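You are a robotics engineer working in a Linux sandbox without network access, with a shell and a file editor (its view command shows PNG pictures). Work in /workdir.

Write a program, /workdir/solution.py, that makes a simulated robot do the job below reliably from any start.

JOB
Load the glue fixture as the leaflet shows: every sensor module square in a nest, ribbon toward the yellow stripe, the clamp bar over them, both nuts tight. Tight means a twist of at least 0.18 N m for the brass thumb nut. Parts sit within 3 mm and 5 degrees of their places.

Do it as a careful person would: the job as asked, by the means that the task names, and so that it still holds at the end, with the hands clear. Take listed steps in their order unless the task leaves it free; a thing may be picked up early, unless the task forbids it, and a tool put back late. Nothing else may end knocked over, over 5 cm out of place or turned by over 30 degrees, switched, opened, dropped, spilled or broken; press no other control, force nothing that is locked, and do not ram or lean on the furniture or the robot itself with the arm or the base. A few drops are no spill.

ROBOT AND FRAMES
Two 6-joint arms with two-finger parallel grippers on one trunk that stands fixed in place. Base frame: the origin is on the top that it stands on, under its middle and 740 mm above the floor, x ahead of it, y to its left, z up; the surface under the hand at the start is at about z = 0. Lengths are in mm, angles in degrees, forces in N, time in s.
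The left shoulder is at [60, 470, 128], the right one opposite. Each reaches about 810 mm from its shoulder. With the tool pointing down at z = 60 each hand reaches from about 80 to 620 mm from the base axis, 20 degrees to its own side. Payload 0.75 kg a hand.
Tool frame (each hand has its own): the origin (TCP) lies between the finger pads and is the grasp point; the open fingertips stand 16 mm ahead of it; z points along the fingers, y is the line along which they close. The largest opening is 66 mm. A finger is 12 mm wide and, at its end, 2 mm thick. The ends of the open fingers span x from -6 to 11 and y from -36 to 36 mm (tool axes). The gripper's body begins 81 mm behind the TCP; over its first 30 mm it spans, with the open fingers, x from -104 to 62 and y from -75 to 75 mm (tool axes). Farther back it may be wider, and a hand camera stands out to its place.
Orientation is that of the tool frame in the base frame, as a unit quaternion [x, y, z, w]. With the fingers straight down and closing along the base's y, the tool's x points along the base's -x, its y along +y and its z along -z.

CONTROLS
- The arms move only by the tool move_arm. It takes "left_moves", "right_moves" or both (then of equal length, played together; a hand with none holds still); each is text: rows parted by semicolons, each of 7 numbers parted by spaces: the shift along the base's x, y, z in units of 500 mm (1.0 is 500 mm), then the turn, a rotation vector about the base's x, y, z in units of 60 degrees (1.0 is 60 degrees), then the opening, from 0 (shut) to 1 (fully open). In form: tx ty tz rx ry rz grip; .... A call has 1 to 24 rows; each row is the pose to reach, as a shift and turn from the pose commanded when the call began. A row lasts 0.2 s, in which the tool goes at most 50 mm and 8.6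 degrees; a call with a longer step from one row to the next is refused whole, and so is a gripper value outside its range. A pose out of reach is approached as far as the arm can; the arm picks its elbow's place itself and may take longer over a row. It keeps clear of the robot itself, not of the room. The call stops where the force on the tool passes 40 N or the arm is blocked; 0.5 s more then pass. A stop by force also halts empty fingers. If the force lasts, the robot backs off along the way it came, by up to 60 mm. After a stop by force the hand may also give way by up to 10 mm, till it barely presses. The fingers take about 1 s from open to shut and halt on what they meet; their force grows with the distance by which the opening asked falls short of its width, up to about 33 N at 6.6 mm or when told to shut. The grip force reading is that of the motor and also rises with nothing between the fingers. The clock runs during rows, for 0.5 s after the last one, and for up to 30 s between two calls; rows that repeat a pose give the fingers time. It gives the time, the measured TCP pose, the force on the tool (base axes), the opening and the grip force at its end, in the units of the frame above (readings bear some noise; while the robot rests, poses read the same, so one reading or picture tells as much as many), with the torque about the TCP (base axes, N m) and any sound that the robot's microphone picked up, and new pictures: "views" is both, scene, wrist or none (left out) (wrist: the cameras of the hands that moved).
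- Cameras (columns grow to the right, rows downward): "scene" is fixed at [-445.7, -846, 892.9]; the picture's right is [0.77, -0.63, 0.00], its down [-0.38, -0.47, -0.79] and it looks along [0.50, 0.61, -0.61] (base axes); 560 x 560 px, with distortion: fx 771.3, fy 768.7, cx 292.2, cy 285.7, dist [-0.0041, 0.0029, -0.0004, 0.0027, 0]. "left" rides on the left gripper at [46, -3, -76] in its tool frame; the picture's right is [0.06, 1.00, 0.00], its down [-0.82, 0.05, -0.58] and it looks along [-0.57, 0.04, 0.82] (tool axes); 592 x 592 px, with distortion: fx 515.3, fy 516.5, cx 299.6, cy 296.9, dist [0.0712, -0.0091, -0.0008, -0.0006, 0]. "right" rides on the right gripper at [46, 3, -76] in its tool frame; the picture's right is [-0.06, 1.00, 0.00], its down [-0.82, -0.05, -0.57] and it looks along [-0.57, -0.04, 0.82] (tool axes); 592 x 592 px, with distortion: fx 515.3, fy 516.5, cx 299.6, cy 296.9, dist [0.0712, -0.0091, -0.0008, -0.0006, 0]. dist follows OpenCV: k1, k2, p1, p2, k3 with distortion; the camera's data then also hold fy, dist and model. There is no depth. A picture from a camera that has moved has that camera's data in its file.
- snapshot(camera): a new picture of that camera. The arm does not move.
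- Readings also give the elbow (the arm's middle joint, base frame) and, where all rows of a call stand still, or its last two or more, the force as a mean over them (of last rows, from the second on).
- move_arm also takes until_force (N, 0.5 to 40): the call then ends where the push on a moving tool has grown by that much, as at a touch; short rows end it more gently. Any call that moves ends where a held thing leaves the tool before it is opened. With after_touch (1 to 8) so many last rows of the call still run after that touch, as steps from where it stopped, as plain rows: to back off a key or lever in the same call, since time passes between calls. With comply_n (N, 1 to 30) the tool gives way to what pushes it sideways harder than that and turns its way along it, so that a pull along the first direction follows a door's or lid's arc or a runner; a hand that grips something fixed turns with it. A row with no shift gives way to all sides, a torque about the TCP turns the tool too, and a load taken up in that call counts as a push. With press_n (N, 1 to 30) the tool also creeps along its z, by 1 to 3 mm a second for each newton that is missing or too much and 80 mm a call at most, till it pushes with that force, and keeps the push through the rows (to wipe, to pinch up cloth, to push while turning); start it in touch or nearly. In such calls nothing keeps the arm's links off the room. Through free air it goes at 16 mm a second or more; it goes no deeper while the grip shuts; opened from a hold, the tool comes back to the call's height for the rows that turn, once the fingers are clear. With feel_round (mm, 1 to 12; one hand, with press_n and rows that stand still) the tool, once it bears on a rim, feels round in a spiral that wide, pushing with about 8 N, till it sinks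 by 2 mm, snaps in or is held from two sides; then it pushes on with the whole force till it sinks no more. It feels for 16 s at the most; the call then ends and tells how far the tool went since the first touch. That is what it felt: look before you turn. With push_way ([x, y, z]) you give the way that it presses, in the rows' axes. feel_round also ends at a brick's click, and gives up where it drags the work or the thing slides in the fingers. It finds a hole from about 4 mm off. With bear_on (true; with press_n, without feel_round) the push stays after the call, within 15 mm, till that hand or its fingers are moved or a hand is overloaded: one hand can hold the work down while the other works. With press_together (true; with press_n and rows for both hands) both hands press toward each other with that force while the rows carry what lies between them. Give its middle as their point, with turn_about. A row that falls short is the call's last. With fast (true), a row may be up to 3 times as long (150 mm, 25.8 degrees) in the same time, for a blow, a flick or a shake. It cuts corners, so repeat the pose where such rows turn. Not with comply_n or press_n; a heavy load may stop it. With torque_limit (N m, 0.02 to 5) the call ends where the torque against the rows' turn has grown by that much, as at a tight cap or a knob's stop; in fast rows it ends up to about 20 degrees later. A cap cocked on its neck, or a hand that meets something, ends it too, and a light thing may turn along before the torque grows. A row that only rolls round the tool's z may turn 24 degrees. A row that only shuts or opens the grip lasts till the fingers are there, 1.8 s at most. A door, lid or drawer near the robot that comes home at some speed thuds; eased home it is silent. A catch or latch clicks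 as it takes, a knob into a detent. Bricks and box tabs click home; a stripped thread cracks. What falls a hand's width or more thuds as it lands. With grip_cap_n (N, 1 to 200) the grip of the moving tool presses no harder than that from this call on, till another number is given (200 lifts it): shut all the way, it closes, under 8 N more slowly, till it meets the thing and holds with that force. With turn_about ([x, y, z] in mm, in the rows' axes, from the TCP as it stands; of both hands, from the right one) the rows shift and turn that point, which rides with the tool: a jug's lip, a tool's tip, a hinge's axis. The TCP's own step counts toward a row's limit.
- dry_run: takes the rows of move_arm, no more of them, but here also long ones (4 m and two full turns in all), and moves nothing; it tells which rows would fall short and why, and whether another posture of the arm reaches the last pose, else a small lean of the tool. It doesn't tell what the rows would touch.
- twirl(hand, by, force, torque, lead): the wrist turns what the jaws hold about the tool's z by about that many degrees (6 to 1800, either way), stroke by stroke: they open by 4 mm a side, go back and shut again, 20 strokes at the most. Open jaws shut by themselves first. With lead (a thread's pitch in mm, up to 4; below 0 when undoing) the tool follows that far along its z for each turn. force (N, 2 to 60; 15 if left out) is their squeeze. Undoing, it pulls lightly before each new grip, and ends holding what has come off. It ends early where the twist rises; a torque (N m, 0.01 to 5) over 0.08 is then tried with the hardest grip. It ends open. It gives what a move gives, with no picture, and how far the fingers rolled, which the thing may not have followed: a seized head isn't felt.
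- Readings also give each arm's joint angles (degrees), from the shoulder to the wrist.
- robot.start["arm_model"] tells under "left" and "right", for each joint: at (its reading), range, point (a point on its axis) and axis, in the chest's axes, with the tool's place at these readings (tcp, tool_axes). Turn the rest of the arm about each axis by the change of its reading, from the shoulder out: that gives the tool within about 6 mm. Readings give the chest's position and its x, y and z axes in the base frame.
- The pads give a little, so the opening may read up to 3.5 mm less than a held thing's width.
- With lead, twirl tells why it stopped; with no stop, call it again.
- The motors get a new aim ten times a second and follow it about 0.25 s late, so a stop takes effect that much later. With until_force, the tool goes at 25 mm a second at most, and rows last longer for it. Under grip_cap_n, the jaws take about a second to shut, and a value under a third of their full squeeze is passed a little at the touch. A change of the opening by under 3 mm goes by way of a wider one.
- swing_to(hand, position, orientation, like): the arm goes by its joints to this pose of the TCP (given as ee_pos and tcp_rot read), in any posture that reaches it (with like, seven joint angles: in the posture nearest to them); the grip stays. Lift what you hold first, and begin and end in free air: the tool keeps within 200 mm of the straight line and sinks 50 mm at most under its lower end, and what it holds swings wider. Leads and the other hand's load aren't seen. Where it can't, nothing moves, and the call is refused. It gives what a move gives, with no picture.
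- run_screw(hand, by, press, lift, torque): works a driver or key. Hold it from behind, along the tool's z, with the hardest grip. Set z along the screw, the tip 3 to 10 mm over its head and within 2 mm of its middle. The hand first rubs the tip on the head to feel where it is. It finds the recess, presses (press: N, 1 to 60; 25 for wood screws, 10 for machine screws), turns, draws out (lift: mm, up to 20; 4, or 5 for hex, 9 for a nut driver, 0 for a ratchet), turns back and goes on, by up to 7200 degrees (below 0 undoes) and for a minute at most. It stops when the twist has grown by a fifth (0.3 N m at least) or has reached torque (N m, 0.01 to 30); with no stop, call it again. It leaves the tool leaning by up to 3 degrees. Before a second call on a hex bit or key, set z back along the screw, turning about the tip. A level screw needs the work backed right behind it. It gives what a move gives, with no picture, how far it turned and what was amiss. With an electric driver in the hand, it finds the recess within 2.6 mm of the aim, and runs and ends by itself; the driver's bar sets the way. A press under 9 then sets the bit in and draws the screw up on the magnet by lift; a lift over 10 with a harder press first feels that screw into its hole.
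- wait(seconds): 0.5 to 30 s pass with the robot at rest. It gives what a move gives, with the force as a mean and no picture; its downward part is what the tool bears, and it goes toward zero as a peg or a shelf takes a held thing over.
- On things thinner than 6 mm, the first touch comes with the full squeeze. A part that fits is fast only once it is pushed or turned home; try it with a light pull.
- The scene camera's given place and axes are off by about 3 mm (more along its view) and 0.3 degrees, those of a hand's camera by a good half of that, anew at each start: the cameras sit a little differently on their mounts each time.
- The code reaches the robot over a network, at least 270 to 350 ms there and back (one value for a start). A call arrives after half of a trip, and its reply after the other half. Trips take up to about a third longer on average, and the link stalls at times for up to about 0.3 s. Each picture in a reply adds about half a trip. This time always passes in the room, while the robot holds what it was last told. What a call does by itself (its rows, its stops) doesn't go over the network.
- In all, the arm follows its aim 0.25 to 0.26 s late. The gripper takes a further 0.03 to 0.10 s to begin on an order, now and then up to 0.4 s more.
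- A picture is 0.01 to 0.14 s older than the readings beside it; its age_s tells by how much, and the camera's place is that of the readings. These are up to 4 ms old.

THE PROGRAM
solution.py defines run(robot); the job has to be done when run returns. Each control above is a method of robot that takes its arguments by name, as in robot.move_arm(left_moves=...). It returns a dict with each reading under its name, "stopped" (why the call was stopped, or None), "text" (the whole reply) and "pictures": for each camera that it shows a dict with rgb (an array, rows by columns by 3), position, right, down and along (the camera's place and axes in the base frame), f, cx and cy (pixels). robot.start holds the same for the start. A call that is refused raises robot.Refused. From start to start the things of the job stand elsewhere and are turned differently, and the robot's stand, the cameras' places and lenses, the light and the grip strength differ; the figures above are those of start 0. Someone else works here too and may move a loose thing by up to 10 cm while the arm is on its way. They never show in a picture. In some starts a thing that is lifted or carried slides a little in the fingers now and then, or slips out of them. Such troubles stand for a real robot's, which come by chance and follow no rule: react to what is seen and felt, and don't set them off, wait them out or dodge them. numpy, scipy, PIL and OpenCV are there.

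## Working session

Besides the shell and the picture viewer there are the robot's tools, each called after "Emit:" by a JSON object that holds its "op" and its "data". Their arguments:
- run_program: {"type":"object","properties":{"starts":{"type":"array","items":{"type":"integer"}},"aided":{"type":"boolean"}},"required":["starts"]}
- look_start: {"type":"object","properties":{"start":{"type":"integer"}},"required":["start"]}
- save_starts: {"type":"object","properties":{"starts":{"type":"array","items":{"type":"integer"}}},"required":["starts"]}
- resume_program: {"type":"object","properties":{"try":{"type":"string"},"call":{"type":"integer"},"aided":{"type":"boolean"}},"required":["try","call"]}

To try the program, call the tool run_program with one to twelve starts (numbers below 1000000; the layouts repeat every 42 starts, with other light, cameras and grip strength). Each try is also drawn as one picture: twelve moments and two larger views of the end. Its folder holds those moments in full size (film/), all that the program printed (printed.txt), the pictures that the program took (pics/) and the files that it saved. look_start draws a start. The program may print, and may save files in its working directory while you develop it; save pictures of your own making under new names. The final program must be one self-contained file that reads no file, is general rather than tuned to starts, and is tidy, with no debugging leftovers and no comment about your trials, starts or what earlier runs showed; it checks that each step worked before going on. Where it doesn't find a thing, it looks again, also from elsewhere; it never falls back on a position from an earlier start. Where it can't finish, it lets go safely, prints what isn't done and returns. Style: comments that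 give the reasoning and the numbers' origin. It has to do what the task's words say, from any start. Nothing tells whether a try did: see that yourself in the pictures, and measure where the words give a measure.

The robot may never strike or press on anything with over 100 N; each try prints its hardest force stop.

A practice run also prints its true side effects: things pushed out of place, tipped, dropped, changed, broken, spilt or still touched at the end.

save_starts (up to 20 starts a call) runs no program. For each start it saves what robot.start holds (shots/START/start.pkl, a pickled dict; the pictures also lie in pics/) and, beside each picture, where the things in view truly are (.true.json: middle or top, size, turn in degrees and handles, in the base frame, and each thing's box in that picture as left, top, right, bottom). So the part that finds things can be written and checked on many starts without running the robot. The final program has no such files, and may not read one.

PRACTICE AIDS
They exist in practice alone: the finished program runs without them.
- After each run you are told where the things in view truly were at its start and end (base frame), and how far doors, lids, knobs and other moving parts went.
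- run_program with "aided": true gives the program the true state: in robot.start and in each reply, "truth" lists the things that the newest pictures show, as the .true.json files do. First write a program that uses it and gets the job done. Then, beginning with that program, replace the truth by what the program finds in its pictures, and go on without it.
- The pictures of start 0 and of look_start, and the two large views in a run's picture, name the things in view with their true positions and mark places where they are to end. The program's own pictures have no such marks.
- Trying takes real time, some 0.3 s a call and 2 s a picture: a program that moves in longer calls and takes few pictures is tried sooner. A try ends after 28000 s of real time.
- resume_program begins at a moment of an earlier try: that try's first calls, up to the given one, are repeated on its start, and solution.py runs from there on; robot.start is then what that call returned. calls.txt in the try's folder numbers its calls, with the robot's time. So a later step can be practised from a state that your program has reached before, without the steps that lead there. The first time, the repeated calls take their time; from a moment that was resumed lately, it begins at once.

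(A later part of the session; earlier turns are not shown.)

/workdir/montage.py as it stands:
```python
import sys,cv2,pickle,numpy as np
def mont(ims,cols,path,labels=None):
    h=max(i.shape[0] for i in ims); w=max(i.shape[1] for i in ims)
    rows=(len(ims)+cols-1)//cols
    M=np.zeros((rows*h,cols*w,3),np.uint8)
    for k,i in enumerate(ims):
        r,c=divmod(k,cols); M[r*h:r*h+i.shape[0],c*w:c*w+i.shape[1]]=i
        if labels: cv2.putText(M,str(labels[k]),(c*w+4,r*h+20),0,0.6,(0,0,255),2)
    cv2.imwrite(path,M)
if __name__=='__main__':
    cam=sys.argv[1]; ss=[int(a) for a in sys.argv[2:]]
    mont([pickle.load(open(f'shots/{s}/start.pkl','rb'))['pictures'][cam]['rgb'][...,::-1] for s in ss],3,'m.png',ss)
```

```bash
cd /workdir && cat src/25_models.py src/30_fitting.py src/35_kinematics.py
```

```text
# The dimensions below were measured from camera pictures of the parts, to about 0.2 mm.
# Fixture frame: origin under the plate's middle, x toward the yellow stripe, y along the row of nests.
NEST_YS, NEST_FLOOR, RIM_TOP = (75, 25, -25, -75), 16.0, 20.3
STUD_YS, COLLAR_TOP, STUD_TOP = (118, -118), 28.0, 44.0
BAR_THICK = 8.0


def fixture_shape():
    pieces = [("steel side", box(-47.4, 47.4, -137.3, 137.3, 0, 11.3)),
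              ("steel", box(-47.4, 47.4, -137.3, 137.3, 11.3, 12.1)),
              ("mat", box(-24.85, 24.85, -99.85, 99.85, 12.1, NEST_FLOOR)),
              ("stripe", box(29.1, 44.9, -99.85, 99.85, 12.1, 12.3))]
    # A rim's section (outward, up): a low wall with a flared lead-in.
    section = [(0, NEST_FLOOR), (0, 18.7), (1.9, RIM_TOP), (2.87, 19.45), (2, NEST_FLOOR)]
    for y in NEST_YS:
        for s in (-1, 1):
            pieces.append(("rim", [(s * (17.8 + o), y + e * 14.4, z) for o, z in section for e in (-1, 1)]))
            pieces.append(("rim", [(e * 20.5, y + s * (11.8 + o), z) for o, z in section for e in (-1, 1)]))
    for y in STUD_YS:
        pieces += [("steel side", lathe(0, y, [(7.9, 12.1), (7.9, COLLAR_TOP - 0.6)])),
                   ("steel", lathe(0, y, [(7.9, COLLAR_TOP - 0.6), (7.3, COLLAR_TOP)])),
                   ("steel", lathe(0, y, [(3, COLLAR_TOP), (3, STUD_TOP - 0.7), (2.3, STUD_TOP)], 12))]
    return Shape(pieces)


def module_shape():
    """Origin under the middle, x toward the ribbon: a seated module has the fixture's axes."""
    def ring(a, b, z):
        return [(i * x, j * y, z) for x, y in ((a, b - 0.6), (a - 0.6, b)) for i in (-1, 1) for j in (-1, 1)]
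    return Shape([("board", box(-16.9, 16.9, -10.9, 10.9, 0, 2.9)),
                  ("housing", ring(16.25, 10.15, 2.9) + ring(16.25, 10.15, 10.8) + ring(15.75, 9.65, 11.3)),
                  ("board", box(-15.2, -5.6, -9, -0.75, 11.3, 11.6)),
                  ("housing", lathe(3.5, 0, [(8.1, 11.3), (8.1, 16.4)])),
                  ("lens", lathe(3.5, 0, [(7.3, 16.4), (5, 17.5)])),
                  ("lens", lathe(3.5, 0, [(5, 17.5), (5, 25.6)])),
                  ("chip", box(12.35, 15.9, -1, 6.8, 11.3, 12.3)),
                  ("plug", box(13.35, 14.9, 0.4, 5.5, 12.3, 13.5)),
                  ("ribbon", [(x + t, y, z) for x, z in ((13, 13.5), (10, 27)) for t in (0, 0.5) for y in (1, 4.6)])])


def bar_shape():
    """Origin under the middle, x toward the yellow edge: the fitted bar has the fixture's axes."""
    ys = [-129.8] + [y + s * 9.8 for y in NEST_YS[::-1] for s in (-1, 1)] + [129.8]
    pieces = [("stripe", box(18.2, 22.5, -100, 100, BAR_THICK, BAR_THICK + 0.2))]
    for material, z0, z1 in (("bar side", 0, BAR_THICK - 0.3), ("bar", BAR_THICK - 0.3, BAR_THICK)):
        pieces += [(material, box(-22.9, -5.9, -129.8, 129.8, z0, z1)),
                   (material, box(17.1, 22.9, -129.8, 129.8, z0, z1))]
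        pieces += [(material, box(-5.9, 17.1, a, b, z0, z1)) for a, b in zip(ys[::2], ys[1::2])]
    pieces += [("bar side", lathe(0, y, [(3.6, BAR_THICK), (3.6, BAR_THICK + 0.05)], 12)) for y in STUD_YS]
    return Shape(pieces)


def nut_shape():
    """Origin under the boss that the knurled disc stands on."""
    return Shape([("brass", lathe(0, 0, [(7, 0), (7, 5)], 12)),
                  ("brass", lathe(0, 0, [(11.9, 5), (12.75, 6), (12.75, 14), (11.9, 15)], 24))])


def leaflet_shape():
    """An A3 card that leans back by 27 degrees; origin under the middle of its lower edge, x toward its back."""
    return Shape([("paper", [(x, y, z) for x, z in ((0, 0), (135, 265), (193, 0)) for y in (-210, 210)])])


TIP_Z, TIP_X = 15.7, 3.5  # the middle of the fingertips' edge, in the tool's frame


def finger_shape(opening):
    section = [(8.5, 0, TIP_Z), (-1.5, 0, TIP_Z), (8.5, 1.6, TIP_Z), (-1.5, 1.6, TIP_Z),
               (-24.8, 6.3, -50), (22, 6.3, -50), (23, 25, -50), (-24.8, 25, -50)]
    return Shape([("finger", [(x, s * (opening / 2 + y), z) for x, y, z in section]) for s in (-1, 1)])


# ---------------------------------------------------------------- fitting a shape to a picture


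class Outline:
    """The points where a shape at pose T (in the camera) should show a change of colour in the picture."""

    def __init__(self, picture, shape, T, others=(), spacing=4.0):
        e, eye = shape.edges, np.r_[inv(T)[:3, 3], 1]
        e = e[(e[:, 6:10] @ eye > 0) != (e[:, 10:14] @ eye > 0)]  # one face seen, the other not
        a, b = apply(T, e[:, :3]), apply(T, e[:, 3:6])
        length = np.linalg.norm(unit(a) - unit(b), axis=1) * picture.f
        count = np.where(length > 1, np.ceil(length / spacing), 0).astype(int)
        ids = np.repeat(np.arange(len(e)), count)
        share = (np.arange(len(ids)) - np.repeat(np.cumsum(count) - count, count) + 0.5) / count[ids]
        e = e[ids]
        points = e[:, :3] + share[:, None] * (e[:, 3:6] - e[:, :3])
        seen = apply(T, points)
        keep = (seen[:, 2] > 20) & picture.inside(picture.project(seen), 3)
        e, points, seen = e[keep], points[keep], seen[keep]
        pixels, piece = picture.project(seen), e[:, 14].astype(int)
        along = unit(picture.project(apply(T, points + 0.1 * unit(e[:, 3:6] - e[:, :3]))) - pixels)
        normal = np.c_[along[:, 1], -along[:, 0]]
        middle = picture.project(apply(T, points + 0.1 * unit(shape.spheres[piece, :3] - points)))
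        normal *= -np.sign(((middle - pixels) * normal).sum(1))[:, None]  # outward from the piece
        keep = np.zeros(len(points), bool)
        contrast = np.zeros((len(points), 3))
        if len(points):
            # Keep a point only if its piece is in sight just inside it and something else shows just outside.
            rays = picture.rays(np.vstack([pixels - 1.2 * normal, pixels + 1.2 * normal]))
            inner, outer = cast([(shape, T), *others], rays)[1].reshape(2, -1)
            depth = cast([(shape, T), *others], picture.rays(pixels + 0.3 * normal))[0]
            contrast = picture.palette[outer] - picture.palette[inner]
            keep = ((inner == shape.material[piece]) & (depth > np.linalg.norm(seen, axis=1) - 0.8)
                    & (np.linalg.norm(contrast, axis=1) > 0.25))
        self.points, self.pixels, self.normal = points[keep], pixels[keep], normal[keep]
        self.contrast, self.piece = contrast[keep], piece[keep]

    def __len__(self):
        return len(self.points)

    def response(self, picture, steps):
        """How well the picture shows each point's change of colour at these steps along its normal (about 0 to 1)."""
        along = np.c_[self.normal[:, 1], -self.normal[:, 0]]
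        places = self.pixels[:, None] + self.normal[:, None] * np.r_[steps[0] - 1, steps, steps[-1] + 1][:, None]
        colour = sum(picture.sample(places + k * along[:, None]) for k in (-1, 0, 1)) / 3
        level = cv2.blur(colour, (7, 1)) + 8
        change = colour[:, 2:] - colour[:, :-2]
        way = unit(self.contrast)[:, None]
        relative = change / level[:, 1:-1]
        fitting = (relative * way).sum(2)
        fitting -= 0.5 * np.linalg.norm(relative - fitting[..., None] * way, axis=2)
        # The peak's place is read from the plain change, which unlike the relative one is not drawn to the dark side.
        return fitting / (0.5 * np.linalg.norm(self.contrast, axis=1)[:, None]), (change * way).sum(2)

    def search(self, picture, reach):
        """The offset along each normal to the best matching edge, and that match's weight."""
        steps = np.arange(-reach - 1, reach + 2.0)
        match, change = self.response(picture, steps)
        peak = (change[:, 1:-1] >= change[:, :-2]) & (change[:, 1:-1] > change[:, 2:])
        worth = np.clip(match[:, 1:-1], 0, 0.7) * peak * np.exp(-0.5 * (steps[1:-1] / (0.8 * reach)) ** 2)
        rows, k = np.arange(len(self)), worth.argmax(1) + 1
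        before, at, after = change[rows, k - 1], change[rows, k], change[rows, k + 1]
        offset = steps[k] + np.clip(0.5 * (before - after) / np.minimum(before - 2 * at + after, -1e-6), -0.5, 0.5)
        return offset, np.clip((match[rows, k] - 0.08) / 0.35, 0, 1) * (worth.max(1) > 0)


class Fit:
    """A fitted pose T in the camera, the share of the outline found there, and the pose's covariance."""

    def __init__(self, T, share=0.0, count=0, covariance=None):
        self.T, self.share, self.count = T, share, count
        self.covariance = np.eye(6) * 1e4 if covariance is None else covariance


def fit(picture, shape, T, others=(), prior=None, spread=(30, 30, 30, 10, 10, 10), reaches=(10, 7, 5, 3, 3, 2)):
    """Moves a shape from T till its outline lies on the picture's edges.

    `spread` tells how far (mm, degrees, in the shape's own axes) it may lie from the pose `prior`.
    """
    prior = T if prior is None else prior
    pull = np.diag(1 / np.square(np.array(spread, float)))
    for reach in reaches:
        line = Outline(picture, shape, T, others)
        if len(line) < 12:
            return Fit(T)
        offset, weight = line.search(picture, reach)
        goal = ((line.pixels + line.normal * offset[:, None]) * line.normal).sum(1)

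        def across(U):
            return (picture.project(apply(U, line.points)) * line.normal).sum(1)

        for scale in (reach, 0.6 * reach, 0.4 * reach):
            now = across(T)
            J = np.stack([across(T @ pose(d[:3], d[3:])) - now for d in 0.01 * np.eye(6)], 1) / 0.01
            miss = goal - now
            # Neighbouring points err alike, so each counts as a measurement good to 1.5 px only.
            w = weight / (1 + (miss / max(scale, 0.8)) ** 2) ** 2 / 1.5 ** 2
            away = inv(prior) @ T
            information = J.T @ (J * w[:, None]) + pull
            step = np.linalg.solve(information, J.T @ (w * miss) - pull @ np.r_[away[:3, 3], turn_of(away)])
            T = T @ pose(step[:3], step[3:])
    found = (weight > 0.25) & (np.abs(goal - across(T)) < 1.5)
    return Fit(T, found.mean(), int(found.sum()), np.linalg.inv(information))


# ---------------------------------------------------------------- kinematics
# Joints: waist, shoulder, elbow, forearm roll, wrist pitch, wrist roll. Lengths and ranges are those of
# robot.start["arm_model"]. `side` is +1 for the left arm and -1 for the right, its mirror image.
SHOULDER = np.array([60.0, 470.0, 128.0])
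UPPER_ARM, FOREARM, HAND = (59.55, 0.0, 300.0), 300.0, 200.0
JOINT_LOW = np.array([-175, -104, 2, -175, -105, -175.0])
JOINT_HIGH = np.array([175, 70, 178, 175, 126, 175.0])
DOWN = pose(turn=(0, 180, 0))  # fingers down, closing along y, the camera on the -x side
FLANGE = pose(turn=(0, 90, 0))  # from the wrist's axes to the tool's


def about(axis, angle, shift=(0, 0, 0)):
    c, s = np.cos(np.radians(angle)), np.sin(np.radians(angle))
    i, j = (axis + 1) % 3, (axis + 2) % 3
    T = np.eye(4)
    T[i, i], T[i, j], T[j, i], T[j, j] = c, -s, s, c
    T[:3, 3] = shift
    return T


def elbow_frame(side, q):
    return about(2, -side * q[0], SHOULDER * (1, side, 1)) @ about(1, q[1]) @ about(1, q[2] - 90, UPPER_ARM)


def forward(side, q):
    wrist = about(0, -side * q[3], (FOREARM, 0, 0)) @ about(1, q[4]) @ about(0, -side * q[5])
    return elbow_frame(side, q) @ wrist @ about(1, 90, (HAND, 0, 0))


def inverse(side, T):
    """The joint angles (elbow up, wrist bent down) for a tool pose, or None where the arm is too short."""
    x, y, z = T[:3, 3] - HAND * T[:3, 2] - SHOULDER * (1, side, 1)
    upper, bend = norm(UPPER_ARM), np.degrees(np.arctan2(UPPER_ARM[0], UPPER_ARM[2]))
    cosine = (x * x + y * y + z * z - upper ** 2 - FOREARM ** 2) / (2 * upper * FOREARM)
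    if abs(cosine) >= 1:
        return None
    fold = np.arccos(cosine)
    lean = np.arctan2(np.hypot(x, y), z) - np.arctan2(FOREARM * np.sin(fold), upper + FOREARM * cosine)
    q = [-side * np.degrees(np.arctan2(y, x)), np.degrees(lean) - bend, np.degrees(fold) + bend]
    R = elbow_frame(side, q)[:3, :3].T @ T[:3, :3] @ FLANGE[:3, :3].T
    a, b, c = np.degrees([np.arctan2(R[1, 0], -R[2, 0]), np.arccos(np.clip(R[0, 0], -1, 1)),
                          np.arctan2(R[0, 1], R[0, 2])])
    return np.array(q + [-side * a, b, -side * c])


def difference(A, B):
    """Shift and turn, in base axes, from pose B to pose A."""
    return np.r_[A[:3, 3] - B[:3, 3], turn_of(A @ inv(B))]


def reach(side, T, margin=6.0):
    """As inverse, but None also where a joint would come within `margin` degrees of its end or the elbow of straight."""
    q = inverse(side, T)
    fine = q is not None and (q > JOINT_LOW + margin).all() and (q < JOINT_HIGH - margin).all()
    return q if fine and q[2] > 22 + 2 * margin and q[4] > 5 else None
```

```bash
cd /workdir && cat src/40_arm.py src/45_views.py
```

```text
# ---------------------------------------------------------------- arms
FULL_OPENING = 66.0
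# Friction leaves each joint this many degrees behind its command (half the dead band, measured with small steps).
FRICTION = np.array([0.18, 0.7, 0.35, 0.12, 0.08, 0.12])
ROW_SHIFT, ROW_TURN = 36.0, 6.5  # three quarters of what a row may do


class Trouble(Exception):
    """A step did not work; the caller looks again and tries anew."""


def rows_between(A, B):
    d = difference(B, A)
    return max(norm(d[:3]) / ROW_SHIFT, norm(d[3:]) / ROW_TURN)


def subdivided(path, step):
    """The joint angles along a path after its first point, no joint changing by more than `step` at a time."""
    return [a + t * (b - a) for a, b in zip(path, path[1:])
            for t in np.linspace(0, 1, int(np.abs(b - a).max() / step) + 2)[1:]]


class Arm:
    """One arm. `joints` and `tool` tell where it truly is: its readings plus the offsets found with the camera."""

    def __init__(self, robot, name):
        self.robot, self.name, self.side = robot, name, 1 if name == "left" else -1
        self.offsets = np.zeros(6)
        self.lead = np.zeros(6)  # how far the command stands ahead of the joints, their sag left aside
        self.opening = FULL_OPENING
        self.bench = np.array(COLOURS["table"], float)
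        self.note(robot.start)
        # The camera sits a little differently on its mount than it is given, so find the fingers in its picture.
        picture = Picture(robot.start["pictures"][name])
        self.given_mount = inv(forward(self.side, self.read)) @ picture.pose
        fingers = fit(picture, finger_shape(self.width), inv(self.given_mount), spread=(2, 2, 2, 0.2, 0.2, 0.2),
                      reaches=(25, 15, 8, 4, 3, 2))
        self.mount = inv(fingers.T) if fingers.share > 0.4 else self.given_mount

    def note(self, reply):
        T = np.eye(4)
        T[:3, :3] = Rotation.from_quat(reply[self.name + "_tcp_rot"]).as_matrix()
        T[:3, 3] = reply[self.name + "_ee_pos"]
        self.read, self.width = inverse(self.side, T), reply[self.name + "_width"]
        return reply

    @property
    def joints(self):
        return self.read + self.offsets

    @property
    def tool(self):
        return forward(self.side, self.joints)

    def send(self, commands, **options):
        """Plays joint commands (as read, the lead included) as rows, which count from the last command."""
        origin = forward(self.side, self.read + self.lead)
        rows = [np.r_[difference(forward(self.side, q), origin) / np.repeat((500, 60), 3), self.opening / FULL_OPENING]
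                for q in commands]
        text = ";".join(" ".join(f"{v:.5f}" for v in row) for row in rows)
        reply = self.note(self.robot.move_arm(**{self.name + "_moves": text}, **options))
        self.lead = commands[-1] - self.read
        if reply["stopped"] or "out of reach" in reply["text"]:
            self.lead = np.zeros(6)
            raise Trouble(f"the {self.name} arm was stopped ({reply['stopped'] or 'out of reach'})")

    def follow(self, path, touching=False, pace=1.0):
        """Moves through true joint angles, each joint's command leading by its friction.

        In free air what remains of the lead beyond the friction is sag and is forgotten, so that the next move
        corrects it; in touch it is the push and is kept.
        """
        commands, last, lead = [self.read + self.lead], self.joints, np.clip(self.lead, -FRICTION, FRICTION)
        for q in subdivided([last, *path], 2.0):
            moving = np.abs(q - last) > 0.06
            lead, last = np.where(moving, np.sign(q - last) * FRICTION, lead), np.where(moving, q, last)
            commands.append(q - self.offsets + lead)
        poses = [forward(self.side, q) for q in commands]
        length = np.cumsum([0] + [rows_between(a, b) + 1e-6 for a, b in zip(poses, poses[1:])]) / pace
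        # Start and end gently: a row covers a third of the usual way, the next two thirds.
        count = int(np.ceil(length[-1] + 2 * min(length[-1], 1)))
        steps = np.minimum(np.minimum(np.arange(1, count + 1), np.arange(count, 0, -1)), 3)
        marks = np.cumsum(steps) / steps.sum() * length[-1]
        commands = np.array([np.interp(marks, length, column) for column in np.transpose(commands)]).T
        for part in np.array_split(commands, np.ceil(count / 22)):
            self.send(part)
            if not touching:
                self.lead = np.clip(self.lead, -FRICTION, FRICTION)

    def line(self, T):
        """The joint angles along the straight way to a tool pose."""
        here = self.tool
        d = difference(T, here)
        count = int(3 * rows_between(here, T)) + 1
        path = [reach(self.side, pose(here[:3, 3] + t * d[:3], t * d[3:]) @ pose(turn=turn_of(here)), 0)
                for t in np.arange(1, count + 1) / count]
        if any(q is None for q in path):
            raise Trouble(f"the {self.name} arm cannot go straight to {T[:3, 3].round()}")
        return path

    def move(self, T, **options):
        self.follow(self.line(T), **options)

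    def set_opening(self, opening):
        self.opening = float(np.clip(opening, 0, FULL_OPENING))
        self.send([self.read + self.lead])

    def look(self):
        return View(self, self.robot.snapshot(camera=self.name)["pictures"][self.name])


# ---------------------------------------------------------------- finding things by their colours
LIGHT, DARK, YELLOW, BLUE, GREEN = range(5)


def ramp(x, zero, one):
    return np.clip((x - zero) / (one - zero), 0, 1)


class View(Picture):
    """A hand camera's picture. Its place follows the arm's offsets, also those found after it was taken."""

    def __init__(self, arm, data):
        super().__init__(data)
        self.arm, self.read = arm, inverse(arm.side, self.pose @ inv(arm.given_mount))
        self.fingers = (finger_shape(arm.width), inv(arm.mount))
        # The green bench top gives the white balance. Its excess of green is the same in warm and in cold light.
        r, g, b = np.moveaxis(np.log(self.image + 4), 2, 0)
        bench = (np.abs(2 * g - r - b - 0.39) < 0.13) & (np.abs(r - b) < 0.45) & (g > np.log(60))
        if bench.mean() > 0.08:
            arm.bench = np.median(self.image[bench], axis=0)
        r, g, b = np.moveaxis(np.log(self.image * (COLOURS["table"] / arm.bench) + 4), 2, 0)
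        level = np.exp((r + g + b) / 3) / np.mean(COLOURS["table"])
        yellow, blue = ramp(r - b, 0.15, 0.35) * ramp(level, 0.35, 0.5), ramp(b - r, 0.3, 0.45)
        dark = ramp(level, 0.85, 0.65) * np.maximum(ramp(g - r, 0.2, 0.12), ramp(level, 0.55, 0.4))
        green = ramp(g - r, 0.1, 0.18) * (1 - blue) * (1 - dark)
        light = ramp(level, 0.75, 0.95) * (1 - np.maximum(np.maximum(yellow, blue), green))
        self.kinds = np.dstack([light, dark * (1 - yellow) * (1 - blue), yellow, blue, green]).astype(np.float32)
        grid = np.stack(np.meshgrid(np.arange(2, self.width, 4), np.arange(2, self.height, 4)), -1)
        covered = np.isfinite(cast([self.fingers], self.rays(grid))[0]).reshape(grid.shape[:2])
        covered = cv2.dilate(covered.astype(np.uint8), np.ones((3, 3)))
        self.clear = 1 - cv2.resize(covered, (self.width, self.height)).astype(np.float32)

    def yellow_only(self):
        """This view in two colours. Brass mirrors the lamps, so only its hue, not its brightness, marks its outline."""
        view = copy.copy(self)
        view.image = np.repeat(60 + 120 * cv2.GaussianBlur(self.kinds[..., YELLOW], (0, 0), 1.0)[..., None], 3, axis=2)
        view.palette = np.log([[180 if name in ("brass", "rim", "stripe") else 60] * 3 for name in COLOURS])
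        return view

    def camera_at(self, offsets):
        return forward(self.arm.side, self.read + offsets) @ self.arm.mount

    @property
    def camera(self):
        return self.camera_at(self.arm.offsets)

    def pixels(self, points):
        return self.project(apply(inv(self.camera), points))

    def shows(self, points):
        """Which of these points are inside the picture and not behind a finger."""
        pixels = self.pixels(points)
        return self.inside(pixels) & (self.sample(pixels[None], self.clear)[0] > 0.5)

    def from_above(self, corner, size, cell, z):
        """The kinds of colour and the visible part of a level patch at height z, as maps indexed [x, y]."""
        x, y = np.meshgrid(*(corner[k] + cell * np.arange(size[k]) for k in (0, 1)), indexing="ij")
        pixels = self.pixels(np.dstack([x, y, np.full_like(x, z)]))
        seen = self.sample(pixels, self.clear) * self.inside(pixels).astype(np.float32)
        return np.dstack([self.sample(pixels, self.kinds[..., k].copy()) * seen for k in range(5)]), seen


def rect(x, y, half_x, half_y, middle_x=0):
    return (np.abs(x - middle_x) < half_x) & (np.abs(y) < half_y)


# A pattern lists regions of a thing's top view as (kind of colour, whether it should be there, region).
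def fixture_pattern(x, y):
    return [(LIGHT, True, rect(x, y, 46, 136) & ~rect(x, y, 38, 101, 12)), (DARK, True, rect(x, y, 24, 99)),
            (YELLOW, True, rect(x, y, 8, 99, 37)), (LIGHT, False, rect(x, y, 62, 152) & ~rect(x, y, 51, 141))]


def module_pattern(x, y):
    lens = np.hypot(x, y) < 8
    return [(LIGHT, True, rect(x, y, 16, 10) & ~lens), (DARK, True, lens),
            (LIGHT, False, rect(x, y, 24, 18) & ~rect(x, y, 18, 12))]


def bar_pattern(x, y):
    return [(DARK, True, rect(x, y, 22, 129) & ~rect(x, y, 16, 100, 9)), (YELLOW, True, rect(x, y, 3, 100, 20.3)),
            (DARK, False, rect(x, y, 36, 143) & ~rect(x, y, 27, 134))]


def nut_pattern(x, y):
    r = np.hypot(x, y)
    return [(YELLOW, True, (r > 4) & (r < 12)), (YELLOW, False, (r > 17) & (r < 22))]


def tray_pattern(x, y):
    return [(BLUE, True, rect(x, y, 43, 98)), (BLUE, False, rect(x, y, 58, 113) & ~rect(x, y, 47, 102))]


def leaflet_pattern(x, y):
    """Only the foot of the card, since its upper part lies elsewhere in each view."""
    return [(LIGHT, True, rect(x, y, 15, 205, 17)), (GREEN, True, rect(x, y, 15, 205, -17)),
            (GREEN, True, rect(x, y, 12, 240, 10) & (np.abs(y) > 214))]


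class Kind:
    """A kind of thing: its shape and its pattern, which lies at height `top` and is sought on a grid of `cell` mm."""

    def __init__(self, name, shape, pattern, top, cell, yaws):
        self.name, self.shape, self.top, self.cell, self.yaws = name, shape, top, cell, yaws
        self.radius = np.hypot(*shape.corners[:, :2].T).max()
        line = cell * np.arange(-(self.radius + 20) // cell + 1, (self.radius + 20) // cell + 1)
        x, y = np.meshgrid(line, line, indexing="ij")
        self.masks = [[(kind, there, (mask / mask.sum()).astype(np.float32))
                       for kind, there, mask in pattern(x * c + y * s, y * c - x * s)]
                      for c, s in zip(np.cos(np.radians(yaws)), np.sin(np.radians(yaws)))]

    def spot(self, views, z=0.0, near=None, within=None, most=6, least=0.1):
        """The best matches of the pattern for a thing standing at height z, as (score, pose), best first."""
        corners = np.vstack([view.on_plane([(u, v) for u in (0, view.width) for v in (0, view.height)], z, view.camera)
                             for view in views])[:, :2]
        low, high = np.clip((corners.min(0) - self.radius / 2, corners.max(0) + self.radius / 2), *BENCH)
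        if near is not None:
            low, high = np.clip((near[:2] - within - self.radius - 15, near[:2] + within + self.radius + 15), low, high)
        size = ((high - low) // self.cell).astype(int) + 1
        kinds, seen = map(sum, zip(*(view.from_above(low, size, self.cell, z + self.top) for view in views)))
        kinds, seen = kinds / np.maximum(seen, 1e-3)[..., None], np.minimum(seen, 1)
        scores = []
        for regions in self.masks:
            # What no view shows counts as a poor match, but not as a contradiction.
            scores.append(np.prod([0.3 + cv2.filter2D(((kinds[..., kind] if there else 1 - kinds[..., kind]) - 0.3) * seen,
                                                      -1, mask, borderType=cv2.BORDER_CONSTANT)
                                   for kind, there, mask in regions], axis=0))
        best, yaw = np.max(scores, axis=0), self.yaws[np.argmax(scores, axis=0)]
        found = []
        while len(found) < most and best.max() > least:
            i, j = np.unravel_index(best.argmax(), best.shape)
            place = low + self.cell * np.array([i, j])
            if near is None or norm(place - near[:2]) < within:
                found.append((best[i, j], flat(*place, z, yaw[i, j])))
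            cv2.circle(best, (int(j), int(i)), int(max(20, self.radius / 2) / self.cell), 0, -1)
        return found


BENCH = np.array([[-150.0, -750.0], [650.0, 750.0]])  # all that a hand can reach
FIXTURE = Kind("fixture", fixture_shape(), fixture_pattern, 14, 5, np.arange(0, 360, 5))
MODULE = Kind("sensor module", module_shape(), module_pattern, 12, 2, np.arange(0, 180, 15))
BAR = Kind("clamp bar", bar_shape(), bar_pattern, 8, 3, np.arange(0, 360, 3))
NUT = Kind("thumb nut", nut_shape(), nut_pattern, 13, 2, np.zeros(1))
TRAY = Kind("tray", Shape([("tray", box(-45, 45, -100, 100, 0, 8))]), tray_pattern, 8, 3, np.arange(0, 180, 3))
LEAFLET = Kind("leaflet", leaflet_shape(), leaflet_pattern, 0, 4, np.arange(-90, 90, 2))

# How much each kind of colour (light, dark, yellow, blue, green) speaks for a material of the module.
EVIDENCE = np.zeros((len(COLOURS) + 1, 5), np.float32)
EVIDENCE[[MATERIAL[name] for name in ("housing", "lens", "board", "plug")]] = [
    (1, -0.3, -1, -1, -1), (-0.7, 0.7, 0, -1, -1), (-0.7, 0.2, 0, -1, 0.3), (0, 0, 0, 4, 0)]


def align_module(view, poses, slide=12, half=34):
    """Draws a module as this view would show it in each pose, slides it to match, and returns the poses, best first."""
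    middle, z = poses[0][:2, 3], poses[0][2, 3] + MODULE.top
    kinds, _ = view.from_above(middle - half - slide, [2 * (half + slide) + 1] * 2, 1, z)
    x, y = np.meshgrid(*(m + np.arange(-half, half + 1) for m in middle), indexing="ij")
    eye = inv(view.camera)
    rays = unit(apply(eye, np.c_[x.ravel(), y.ravel(), np.full(x.size, z)]))
    found = []
    for T in poses:
        piece = MODULE.shape.cast(eye @ T, rays)[1].reshape(x.shape)
        drawn = EVIDENCE[np.where(piece < 0, -1, MODULE.shape.material[piece])]
        score = sum(cv2.matchTemplate(kinds[..., k].copy(), drawn[..., k].copy(), cv2.TM_CCORR) for k in range(5))
        shift = np.array(np.unravel_index(score.argmax(), score.shape)) - slide
        found.append((score.max() / drawn.max(2).sum(), pose((*shift, 0)) @ T))
    return sorted(found, key=lambda match: -match[0])
```

```bash
cd /workdir && cat src/50_scene.py lib.py exp_survey.py t8.py
```

```text
# ---------------------------------------------------------------- what lies where


class Thing:
    def __init__(self, kind, T, count=0):
        self.kind, self.T, self.count = kind, T, count

    @property
    def place(self):
        return self.T[:3, 3]


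class Calibration:
    """A Kalman filter for both arms' joint offsets and the fixture's x, y and yaw, fed with sights of the fixture.

    The offsets drift with the posture and the load, so the newest sight rules where the hand is working.
    """

    def __init__(self, arms, fixture):
        self.arms, self.fixture = arms, fixture
        self.covariance = np.diag(np.r_[np.full(12, 2.0), 100, 100, 20] ** 2)
        self.postures = {}

    def update(self, view, seen):
        arm, k = view.arm, 6 * self.arms.index(view.arm)
        own = slice(k, k + 6)
        travel = norm((view.read - self.postures.get(arm, view.read))[:5])
        self.postures[arm] = view.read
        self.covariance[own, own] += np.eye(6) * (0.06 ** 2 + (0.004 * travel) ** 2)
        prior = np.r_[self.arms[0].offsets, self.arms[1].offsets, self.fixture.place[:2], yaw_of(self.fixture.T)]
        noise = seen.covariance + np.diag(np.repeat((0.15, 0.05), 3) ** 2)

        def miss(x):
            away = inv(view.camera_at(x[own]) @ seen.T) @ flat(x[12], x[13], 0, x[14])
            return np.r_[away[:3, 3], turn_of(away)]

        x = prior
        for _ in range(3):
            H = np.stack([miss(x + d) - miss(x) for d in 0.01 * np.eye(15)], 1) / 0.01
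            gain = self.covariance @ H.T @ np.linalg.inv(H @ self.covariance @ H.T + noise)
            x = prior - gain @ (miss(x) + H @ (prior - x))
        self.covariance -= gain @ H @ self.covariance
        self.arms[0].offsets, self.arms[1].offsets, self.fixture.T = x[:6], x[6:12], flat(x[12], x[13], 0, x[14])


def level(T):
    return flat(*T[:3, 3], yaw_of(T))


class Scene:
    """What is known of the bench: the fixture, the leaflet, the tray and the loose parts."""

    def __init__(self, arms):
        self.arms, self.things, self.fixture = arms, [], None

    def all(self, kind):
        return [thing for thing in self.things if thing.kind is kind]

    def behind(self, view, leave_out=()):
        """The fingers and the known things near the line of sight, as shapes in the camera."""
        eye = inv(view.camera)
        return [view.fingers] + [(thing.kind.shape, eye @ thing.T) for thing in self.things
                                 if thing not in leave_out and view.inside(view.pixels(thing.place), -600)]

    def measure(self, view, kind, guesses, spread, leave_out=(), rough=6.0):
        """The best fit from these poses, which may be `rough` mm off."""
        picture, others, eye = view.yellow_only() if kind is NUT else view, self.behind(view, leave_out), inv(view.camera)
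        first = np.clip(rough * view.f / norm((eye @ guesses[0])[:3, 3]), 5, 24)
        reaches = np.geomspace(first, 2, 6).round().astype(int)
        fits = [fit(picture, kind.shape, eye @ T, others, spread=spread, reaches=reaches) for T in guesses]
        return max(fits, key=lambda f: f.share * np.sqrt(f.count))

    def on_fixture(self, point):
        x, y, _ = apply(inv(self.fixture.T), point)
        return abs(x) < 44 and abs(y) < 134

    def detect(self, view, kind, near=None, within=None):
        """The parts of this kind that the view shows."""
        found, eye = [], view.camera[:3, 3]
        for score, T in kind.spot([view], near=near, within=within):
            # The pattern was sought at table height; along the same line of sight it may lie on the fixture.
            top = T[:3, 3] + (0, 0, kind.top)
            raised = top + (eye - top) * NEST_FLOOR / (eye - top)[2]
            if self.on_fixture(raised):
                T[:3, 3] = raised - (0, 0, kind.top - 2)
            sight = unit(apply(inv(view.camera), top))[None]
            if any(np.isfinite(card.kind.shape.cast(inv(view.camera) @ card.T, sight)[0][0]) for card in self.all(LEAFLET)):
                continue  # a part printed on the leaflet
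            guesses = [T]
            if kind is MODULE:
                matches = align_module(view, [T @ flat(0, 0, 0, yaw) for yaw in range(0, 360, 10)])
                score = matches[0][0]
                guesses = [matches[0][1], next(U for _, U in matches if abs(yaw_of(inv(U) @ matches[0][1])) > 120)]
            same = [thing for thing in self.all(kind) if norm((thing.place - T[:3, 3])[:2]) < kind.radius + 8]
            best = self.measure(view, kind, guesses, (20, 20, 4, 3, 3, 20), same, 3 if kind is MODULE else 6)
            found.append(Thing(kind, view.camera @ best.T, best.count)); found[-1].dbg=(score,best.share)
        return found
import glob,pickle,json,sys,time
for _f in sorted(glob.glob('/workdir/src/[1-8]*.py')): exec(compile(open(_f).read(),_f,'exec'))
from montage import mont
from dev import start,truth,zoom
np.set_printoptions(precision=2,suppress=True,linewidth=160)
def draw(pic,things,k=2,crop=None,others=(),img=None):
    im=cv2.resize(pic.rgb[...,::-1],None,fx=k,fy=k,interpolation=cv2.INTER_CUBIC) if img is None else img
    for n,(sh,T) in enumerate(things):
        l=Outline(pic,sh,T,[t for j,t in enumerate(things) if j!=n]+list(others),spacing=2.5)
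        if not len(l): continue
        o,w=l.search(pic,2)
        for p,oo,ww in zip(l.pixels,o,w):
            c=(0,255,0) if ww>.25 and abs(oo)<1.5 else (0,0,255)
            cv2.circle(im,(int((p[0]+.5)*k*16-8),int((p[1]+.5)*k*16-8)),14,c,-1,cv2.LINE_AA,4)
    if crop is not None:
        x,y,r=crop; im=cv2.getRectSubPix(im,(int(2*r*k),int(2*r*k)),(x*k,y*k))
    return im
def load(run): return pickle.load(open(glob.glob(f'/workdir/runs/{run}*/log.pkl')[0],'rb'))
def six(T): return np.r_[T[:3,3],turn_of(T)]
def read(r,h):
    T=np.eye(4); T[:3,:3]=Rotation.from_quat(r[h+'_tcp_rot']).as_matrix(); T[:3,3]=r[h+'_ee_pos']; return T
def calibrate(make,d,free,views,rounds=(8,6,4,3,3,2),sd=3.0,spread=(30,30,30,10,10,10)):
    """views: dicts with pic,T,others,(arg). make(d,arg)->Shape"""
    d=dict(d); d0=dict(d)
    for reach in rounds:
        H=np.eye(len(free))/sd**2; g=np.array([(d0[k]-d[k])/sd**2 for k in free]); tot=0; cache={}
        for v in views:
            arg=v.get('arg')
            if arg not in cache:
                pieces=make(d,arg); sh=Shape(pieces)
                C=sh.corners; dC=[(np.vstack([p for _,p in make({**d,k:d[k]+.01},arg)])-C)/.01 for k in free]
                own=np.concatenate([[k]*len(p) for k,(_,p) in enumerate(pieces)])
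                cache[arg]=sh,C,np.array(dC),own
            sh,C,dC,own=cache[arg]; pic=v['pic']; sp=v.get('spread',spread)
            f=fit(pic,sh,v['T'],v.get('others',()),prior=v.get('prior'),spread=sp,reaches=(reach,reach)); T=v['T']=f.T; v['share']=f.share
            l=Outline(pic,sh,T,v.get('others',()))
            if len(l)<12: continue
            o,w=l.search(pic,reach); w=w/(1+(o/max(.5*reach,1))**2)**2/1.5**2
            e=sh.edges; a,b=e[:,:3],e[:,3:6]; ab=b-a
            s=np.clip(((l.points[:,None]-a)*ab).sum(2)/(ab**2).sum(1),0,1)
            dist=np.linalg.norm(a+s[...,None]*ab-l.points[:,None],axis=2)+1e3*(e[:,14][None]!=l.piece[:,None])
            ie=dist.argmin(1); s=s[np.arange(len(ie)),ie]
            ia=(np.linalg.norm(a[ie][:,None]-C,axis=2)+1e3*(own[None]!=l.piece[:,None])).argmin(1)
            ib=(np.linalg.norm(b[ie][:,None]-C,axis=2)+1e3*(own[None]!=l.piece[:,None])).argmin(1)
            ac=lambda U,P:(pic.project(apply(U,P))*l.normal).sum(1)
            now=ac(T,l.points)
            Jp=np.stack([ac(T@pose(x[:3],x[3:]),l.points)-now for x in .01*np.eye(6)],1)/.01
            Jd=np.stack([ac(T,l.points+.01*(c[ia]*(1-s[:,None])+c[ib]*s[:,None]))-now for c in dC],1)/.01
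            pull=np.diag(1/np.square(np.array(sp,float))); aw=six(inv(v['prior'])@T) if v.get('prior') is not None else np.zeros(6)
            A=Jp.T@(Jp*w[:,None])+pull; B=Jp.T@(Jd*w[:,None]); Ai=np.linalg.inv(A)
            H+=Jd.T@(Jd*w[:,None])-B.T@Ai@B; g+=Jd.T@(w*o)-B.T@Ai@(Jp.T@(w*o)-pull@aw)
        st=np.linalg.solve(H,g)
        for k,x in zip(free,st): d[k]+=x
        print('reach',reach,'share',np.mean([v['share'] for v in views]).round(3),'step',np.abs(st).max().round(2))
    print(', '.join('%s=%.2f(%.2f)'%(k,d[k],s) for k,s in zip(free,np.sqrt(np.diag(np.linalg.inv(H))))))
    return d
class FakeArm:
    def __init__(s,v):
        s.name=v['hand']; s.side=1 if s.name=='left' else -1; s.mount=v['mount']; s.given_mount=v['given']; s.offsets=np.zeros(6); s.width=v['width']; s.bench=np.array(COLOURS['table'],float)
def views_of(path):
    D=pickle.load(open(path,'rb')); arms={}; V=[]
    for v in D['views']:
        a=arms.setdefault(v['hand'],FakeArm(v)); a.width=v['width']; V.append(View(a,v['pic']))
    return D,arms,V
PAL=np.array([(255,255,255),(128,0,128),(0,220,255),(255,80,0),(0,110,0)],np.float32)
def kinds_img(k): return np.clip(k@PAL,0,255).astype(np.uint8)
def tpose(t):
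    n=t['name']; c=np.array(t['centre'],float)
    if n=='sensor module': return MODULE,flat(c[0],c[1],c[2]-13.5,t['yaw'])
    if n=='clamp bar': return BAR,flat(c[0],c[1],c[2]-4,t['yaw']+90)
    if n=='brass thumb nut': return NUT,flat(c[0],c[1],c[2]-7.5,0)
    if n=='leaflet': return LEAFLET,flat(c[0],c[1],0,t['yaw']+90)@flat(-96.5,0)
    return TRAY,flat(c[0],c[1],0,t['yaw']+90)

import pickle
LOG=[]
class View(Picture):
    def __init__(s,arm,data):
        super().__init__(data); LOG.append(dict(hand=arm.name,pic=data,read=arm.read,width=arm.width,mount=arm.mount,given=arm.given_mount))
def polar(side,az,r,z,roll=0,lean=0):
    return flat(60,470*side,0,-side*az)@pose((r,0,z),(0,-lean,0))@DOWN@flat(0,0,0,-side*roll)
def run(robot):
    arms=[Arm(robot,h) for h in('left','right')]
    m=[t['centre'] for t in robot.start['truth'] if t['name']=='sensor module' and t['centre'][2]>25][0]
    fx,fy=round((m[0]-10)/50)*50+10,round((m[1]+30)/50)*50
    for a in arms:
        s=a.side; q=a.joints
        a.follow([inverse(s,polar(s,q[0],360,310,-q[5]))])
    for a in arms:
        s=a.side
        for az in (80,38,-4,-46):
            a.follow([inverse(s,polar(s,az,330,400,-165,40))]); a.look()
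    for a in arms:
        s=a.side
        d=np.array([fx-60,470-s*fy]); az=np.degrees(np.arctan2(d[1],d[0])); r=norm(d)
        for rr,z,roll,lean in ((r-40,290,-160,25),(r-170,270,0,0)):
            for k in range(20):
                q=reach(s,polar(s,az,rr-10*k,z,roll,lean+k))
                if q is not None: break
            a.follow([q]); a.look()
        a.follow([inverse(s,polar(s,0,280,300,-60,10))])
    pickle.dump(dict(views=LOG,truth=robot.start['truth'],fixture=(fx,fy)),open('log.pkl','wb'))
from lib import *
cal=pickle.load(open('cal009.pkl','rb'))
good={};bad={}
for s in (0,3,8,12,16,18,22,24,28,33,36,37):
    D,arms,V=views_of(f'runs/009_start{s}/log.pkl'); t=time.time()
    F,arms['left'].offsets,arms['right'].offsets=cal[s]
    S=Scene(list(arms.values())); S.fixture=Thing(FIXTURE,F); S.things.append(S.fixture)
    TT=[tpose(x) for x in D['truth']]
    txt=''
    for kind in (LEAFLET,TRAY):
        f=kind.spot(V,most=2,least=0.02); tr=[T for k,T in TT if k is kind]
        txt+=' %s %s %s'%(kind.name,['%.2f'%x[0] for x in f],six(inv(tr[0])@f[0][1])[[0,1,5]] if tr else six(f[0][1])[[0,1,5]])
        S.things.append(Thing(kind,f[0][1]))
    print(s,txt,'%.0fs'%(time.time()-t))
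    for kind in (MODULE,):
        t=time.time(); hits={}
        for k,v in enumerate(V[:8]):
            for th in S.detect(v,kind):
                tr=[(norm(T[:2,3]-th.place[:2]),i,T) for i,(kk,T) in enumerate(TT) if kk is kind]
                d,i,T=min(tr,key=lambda x:x[0])
                row=[s,k,*th.dbg,th.count,d,th.place[2]-T[2,3],wrap(yaw_of(th.T)-yaw_of(T)),*th.place[:2]]
                (good if d<22 else bad).setdefault(kind.name,[]).append(row)
                if d<22: hits[i]=max(hits.get(i,0),round(th.dbg[1],2))
        print('    ',kind.name,[float(hits.get(i,0)) for i,(kk,T) in enumerate(TT) if kk is kind],'%.0fs'%(time.time()-t),end='')
    print()
for n in good:
    G=np.array(good[n]); print(n,len(G)); print(np.percentile(np.c_[G[:,2:7],np.abs(G[:,7])],[0,5,25,50,95,100],axis=0))
    B=np.array(bad.get(n,[])); print('bad',len(B)); 
    if len(B): print(B[np.argsort(-B[:,3])[:6]])
pickle.dump((good,bad),open('gb.pkl','wb'))
```

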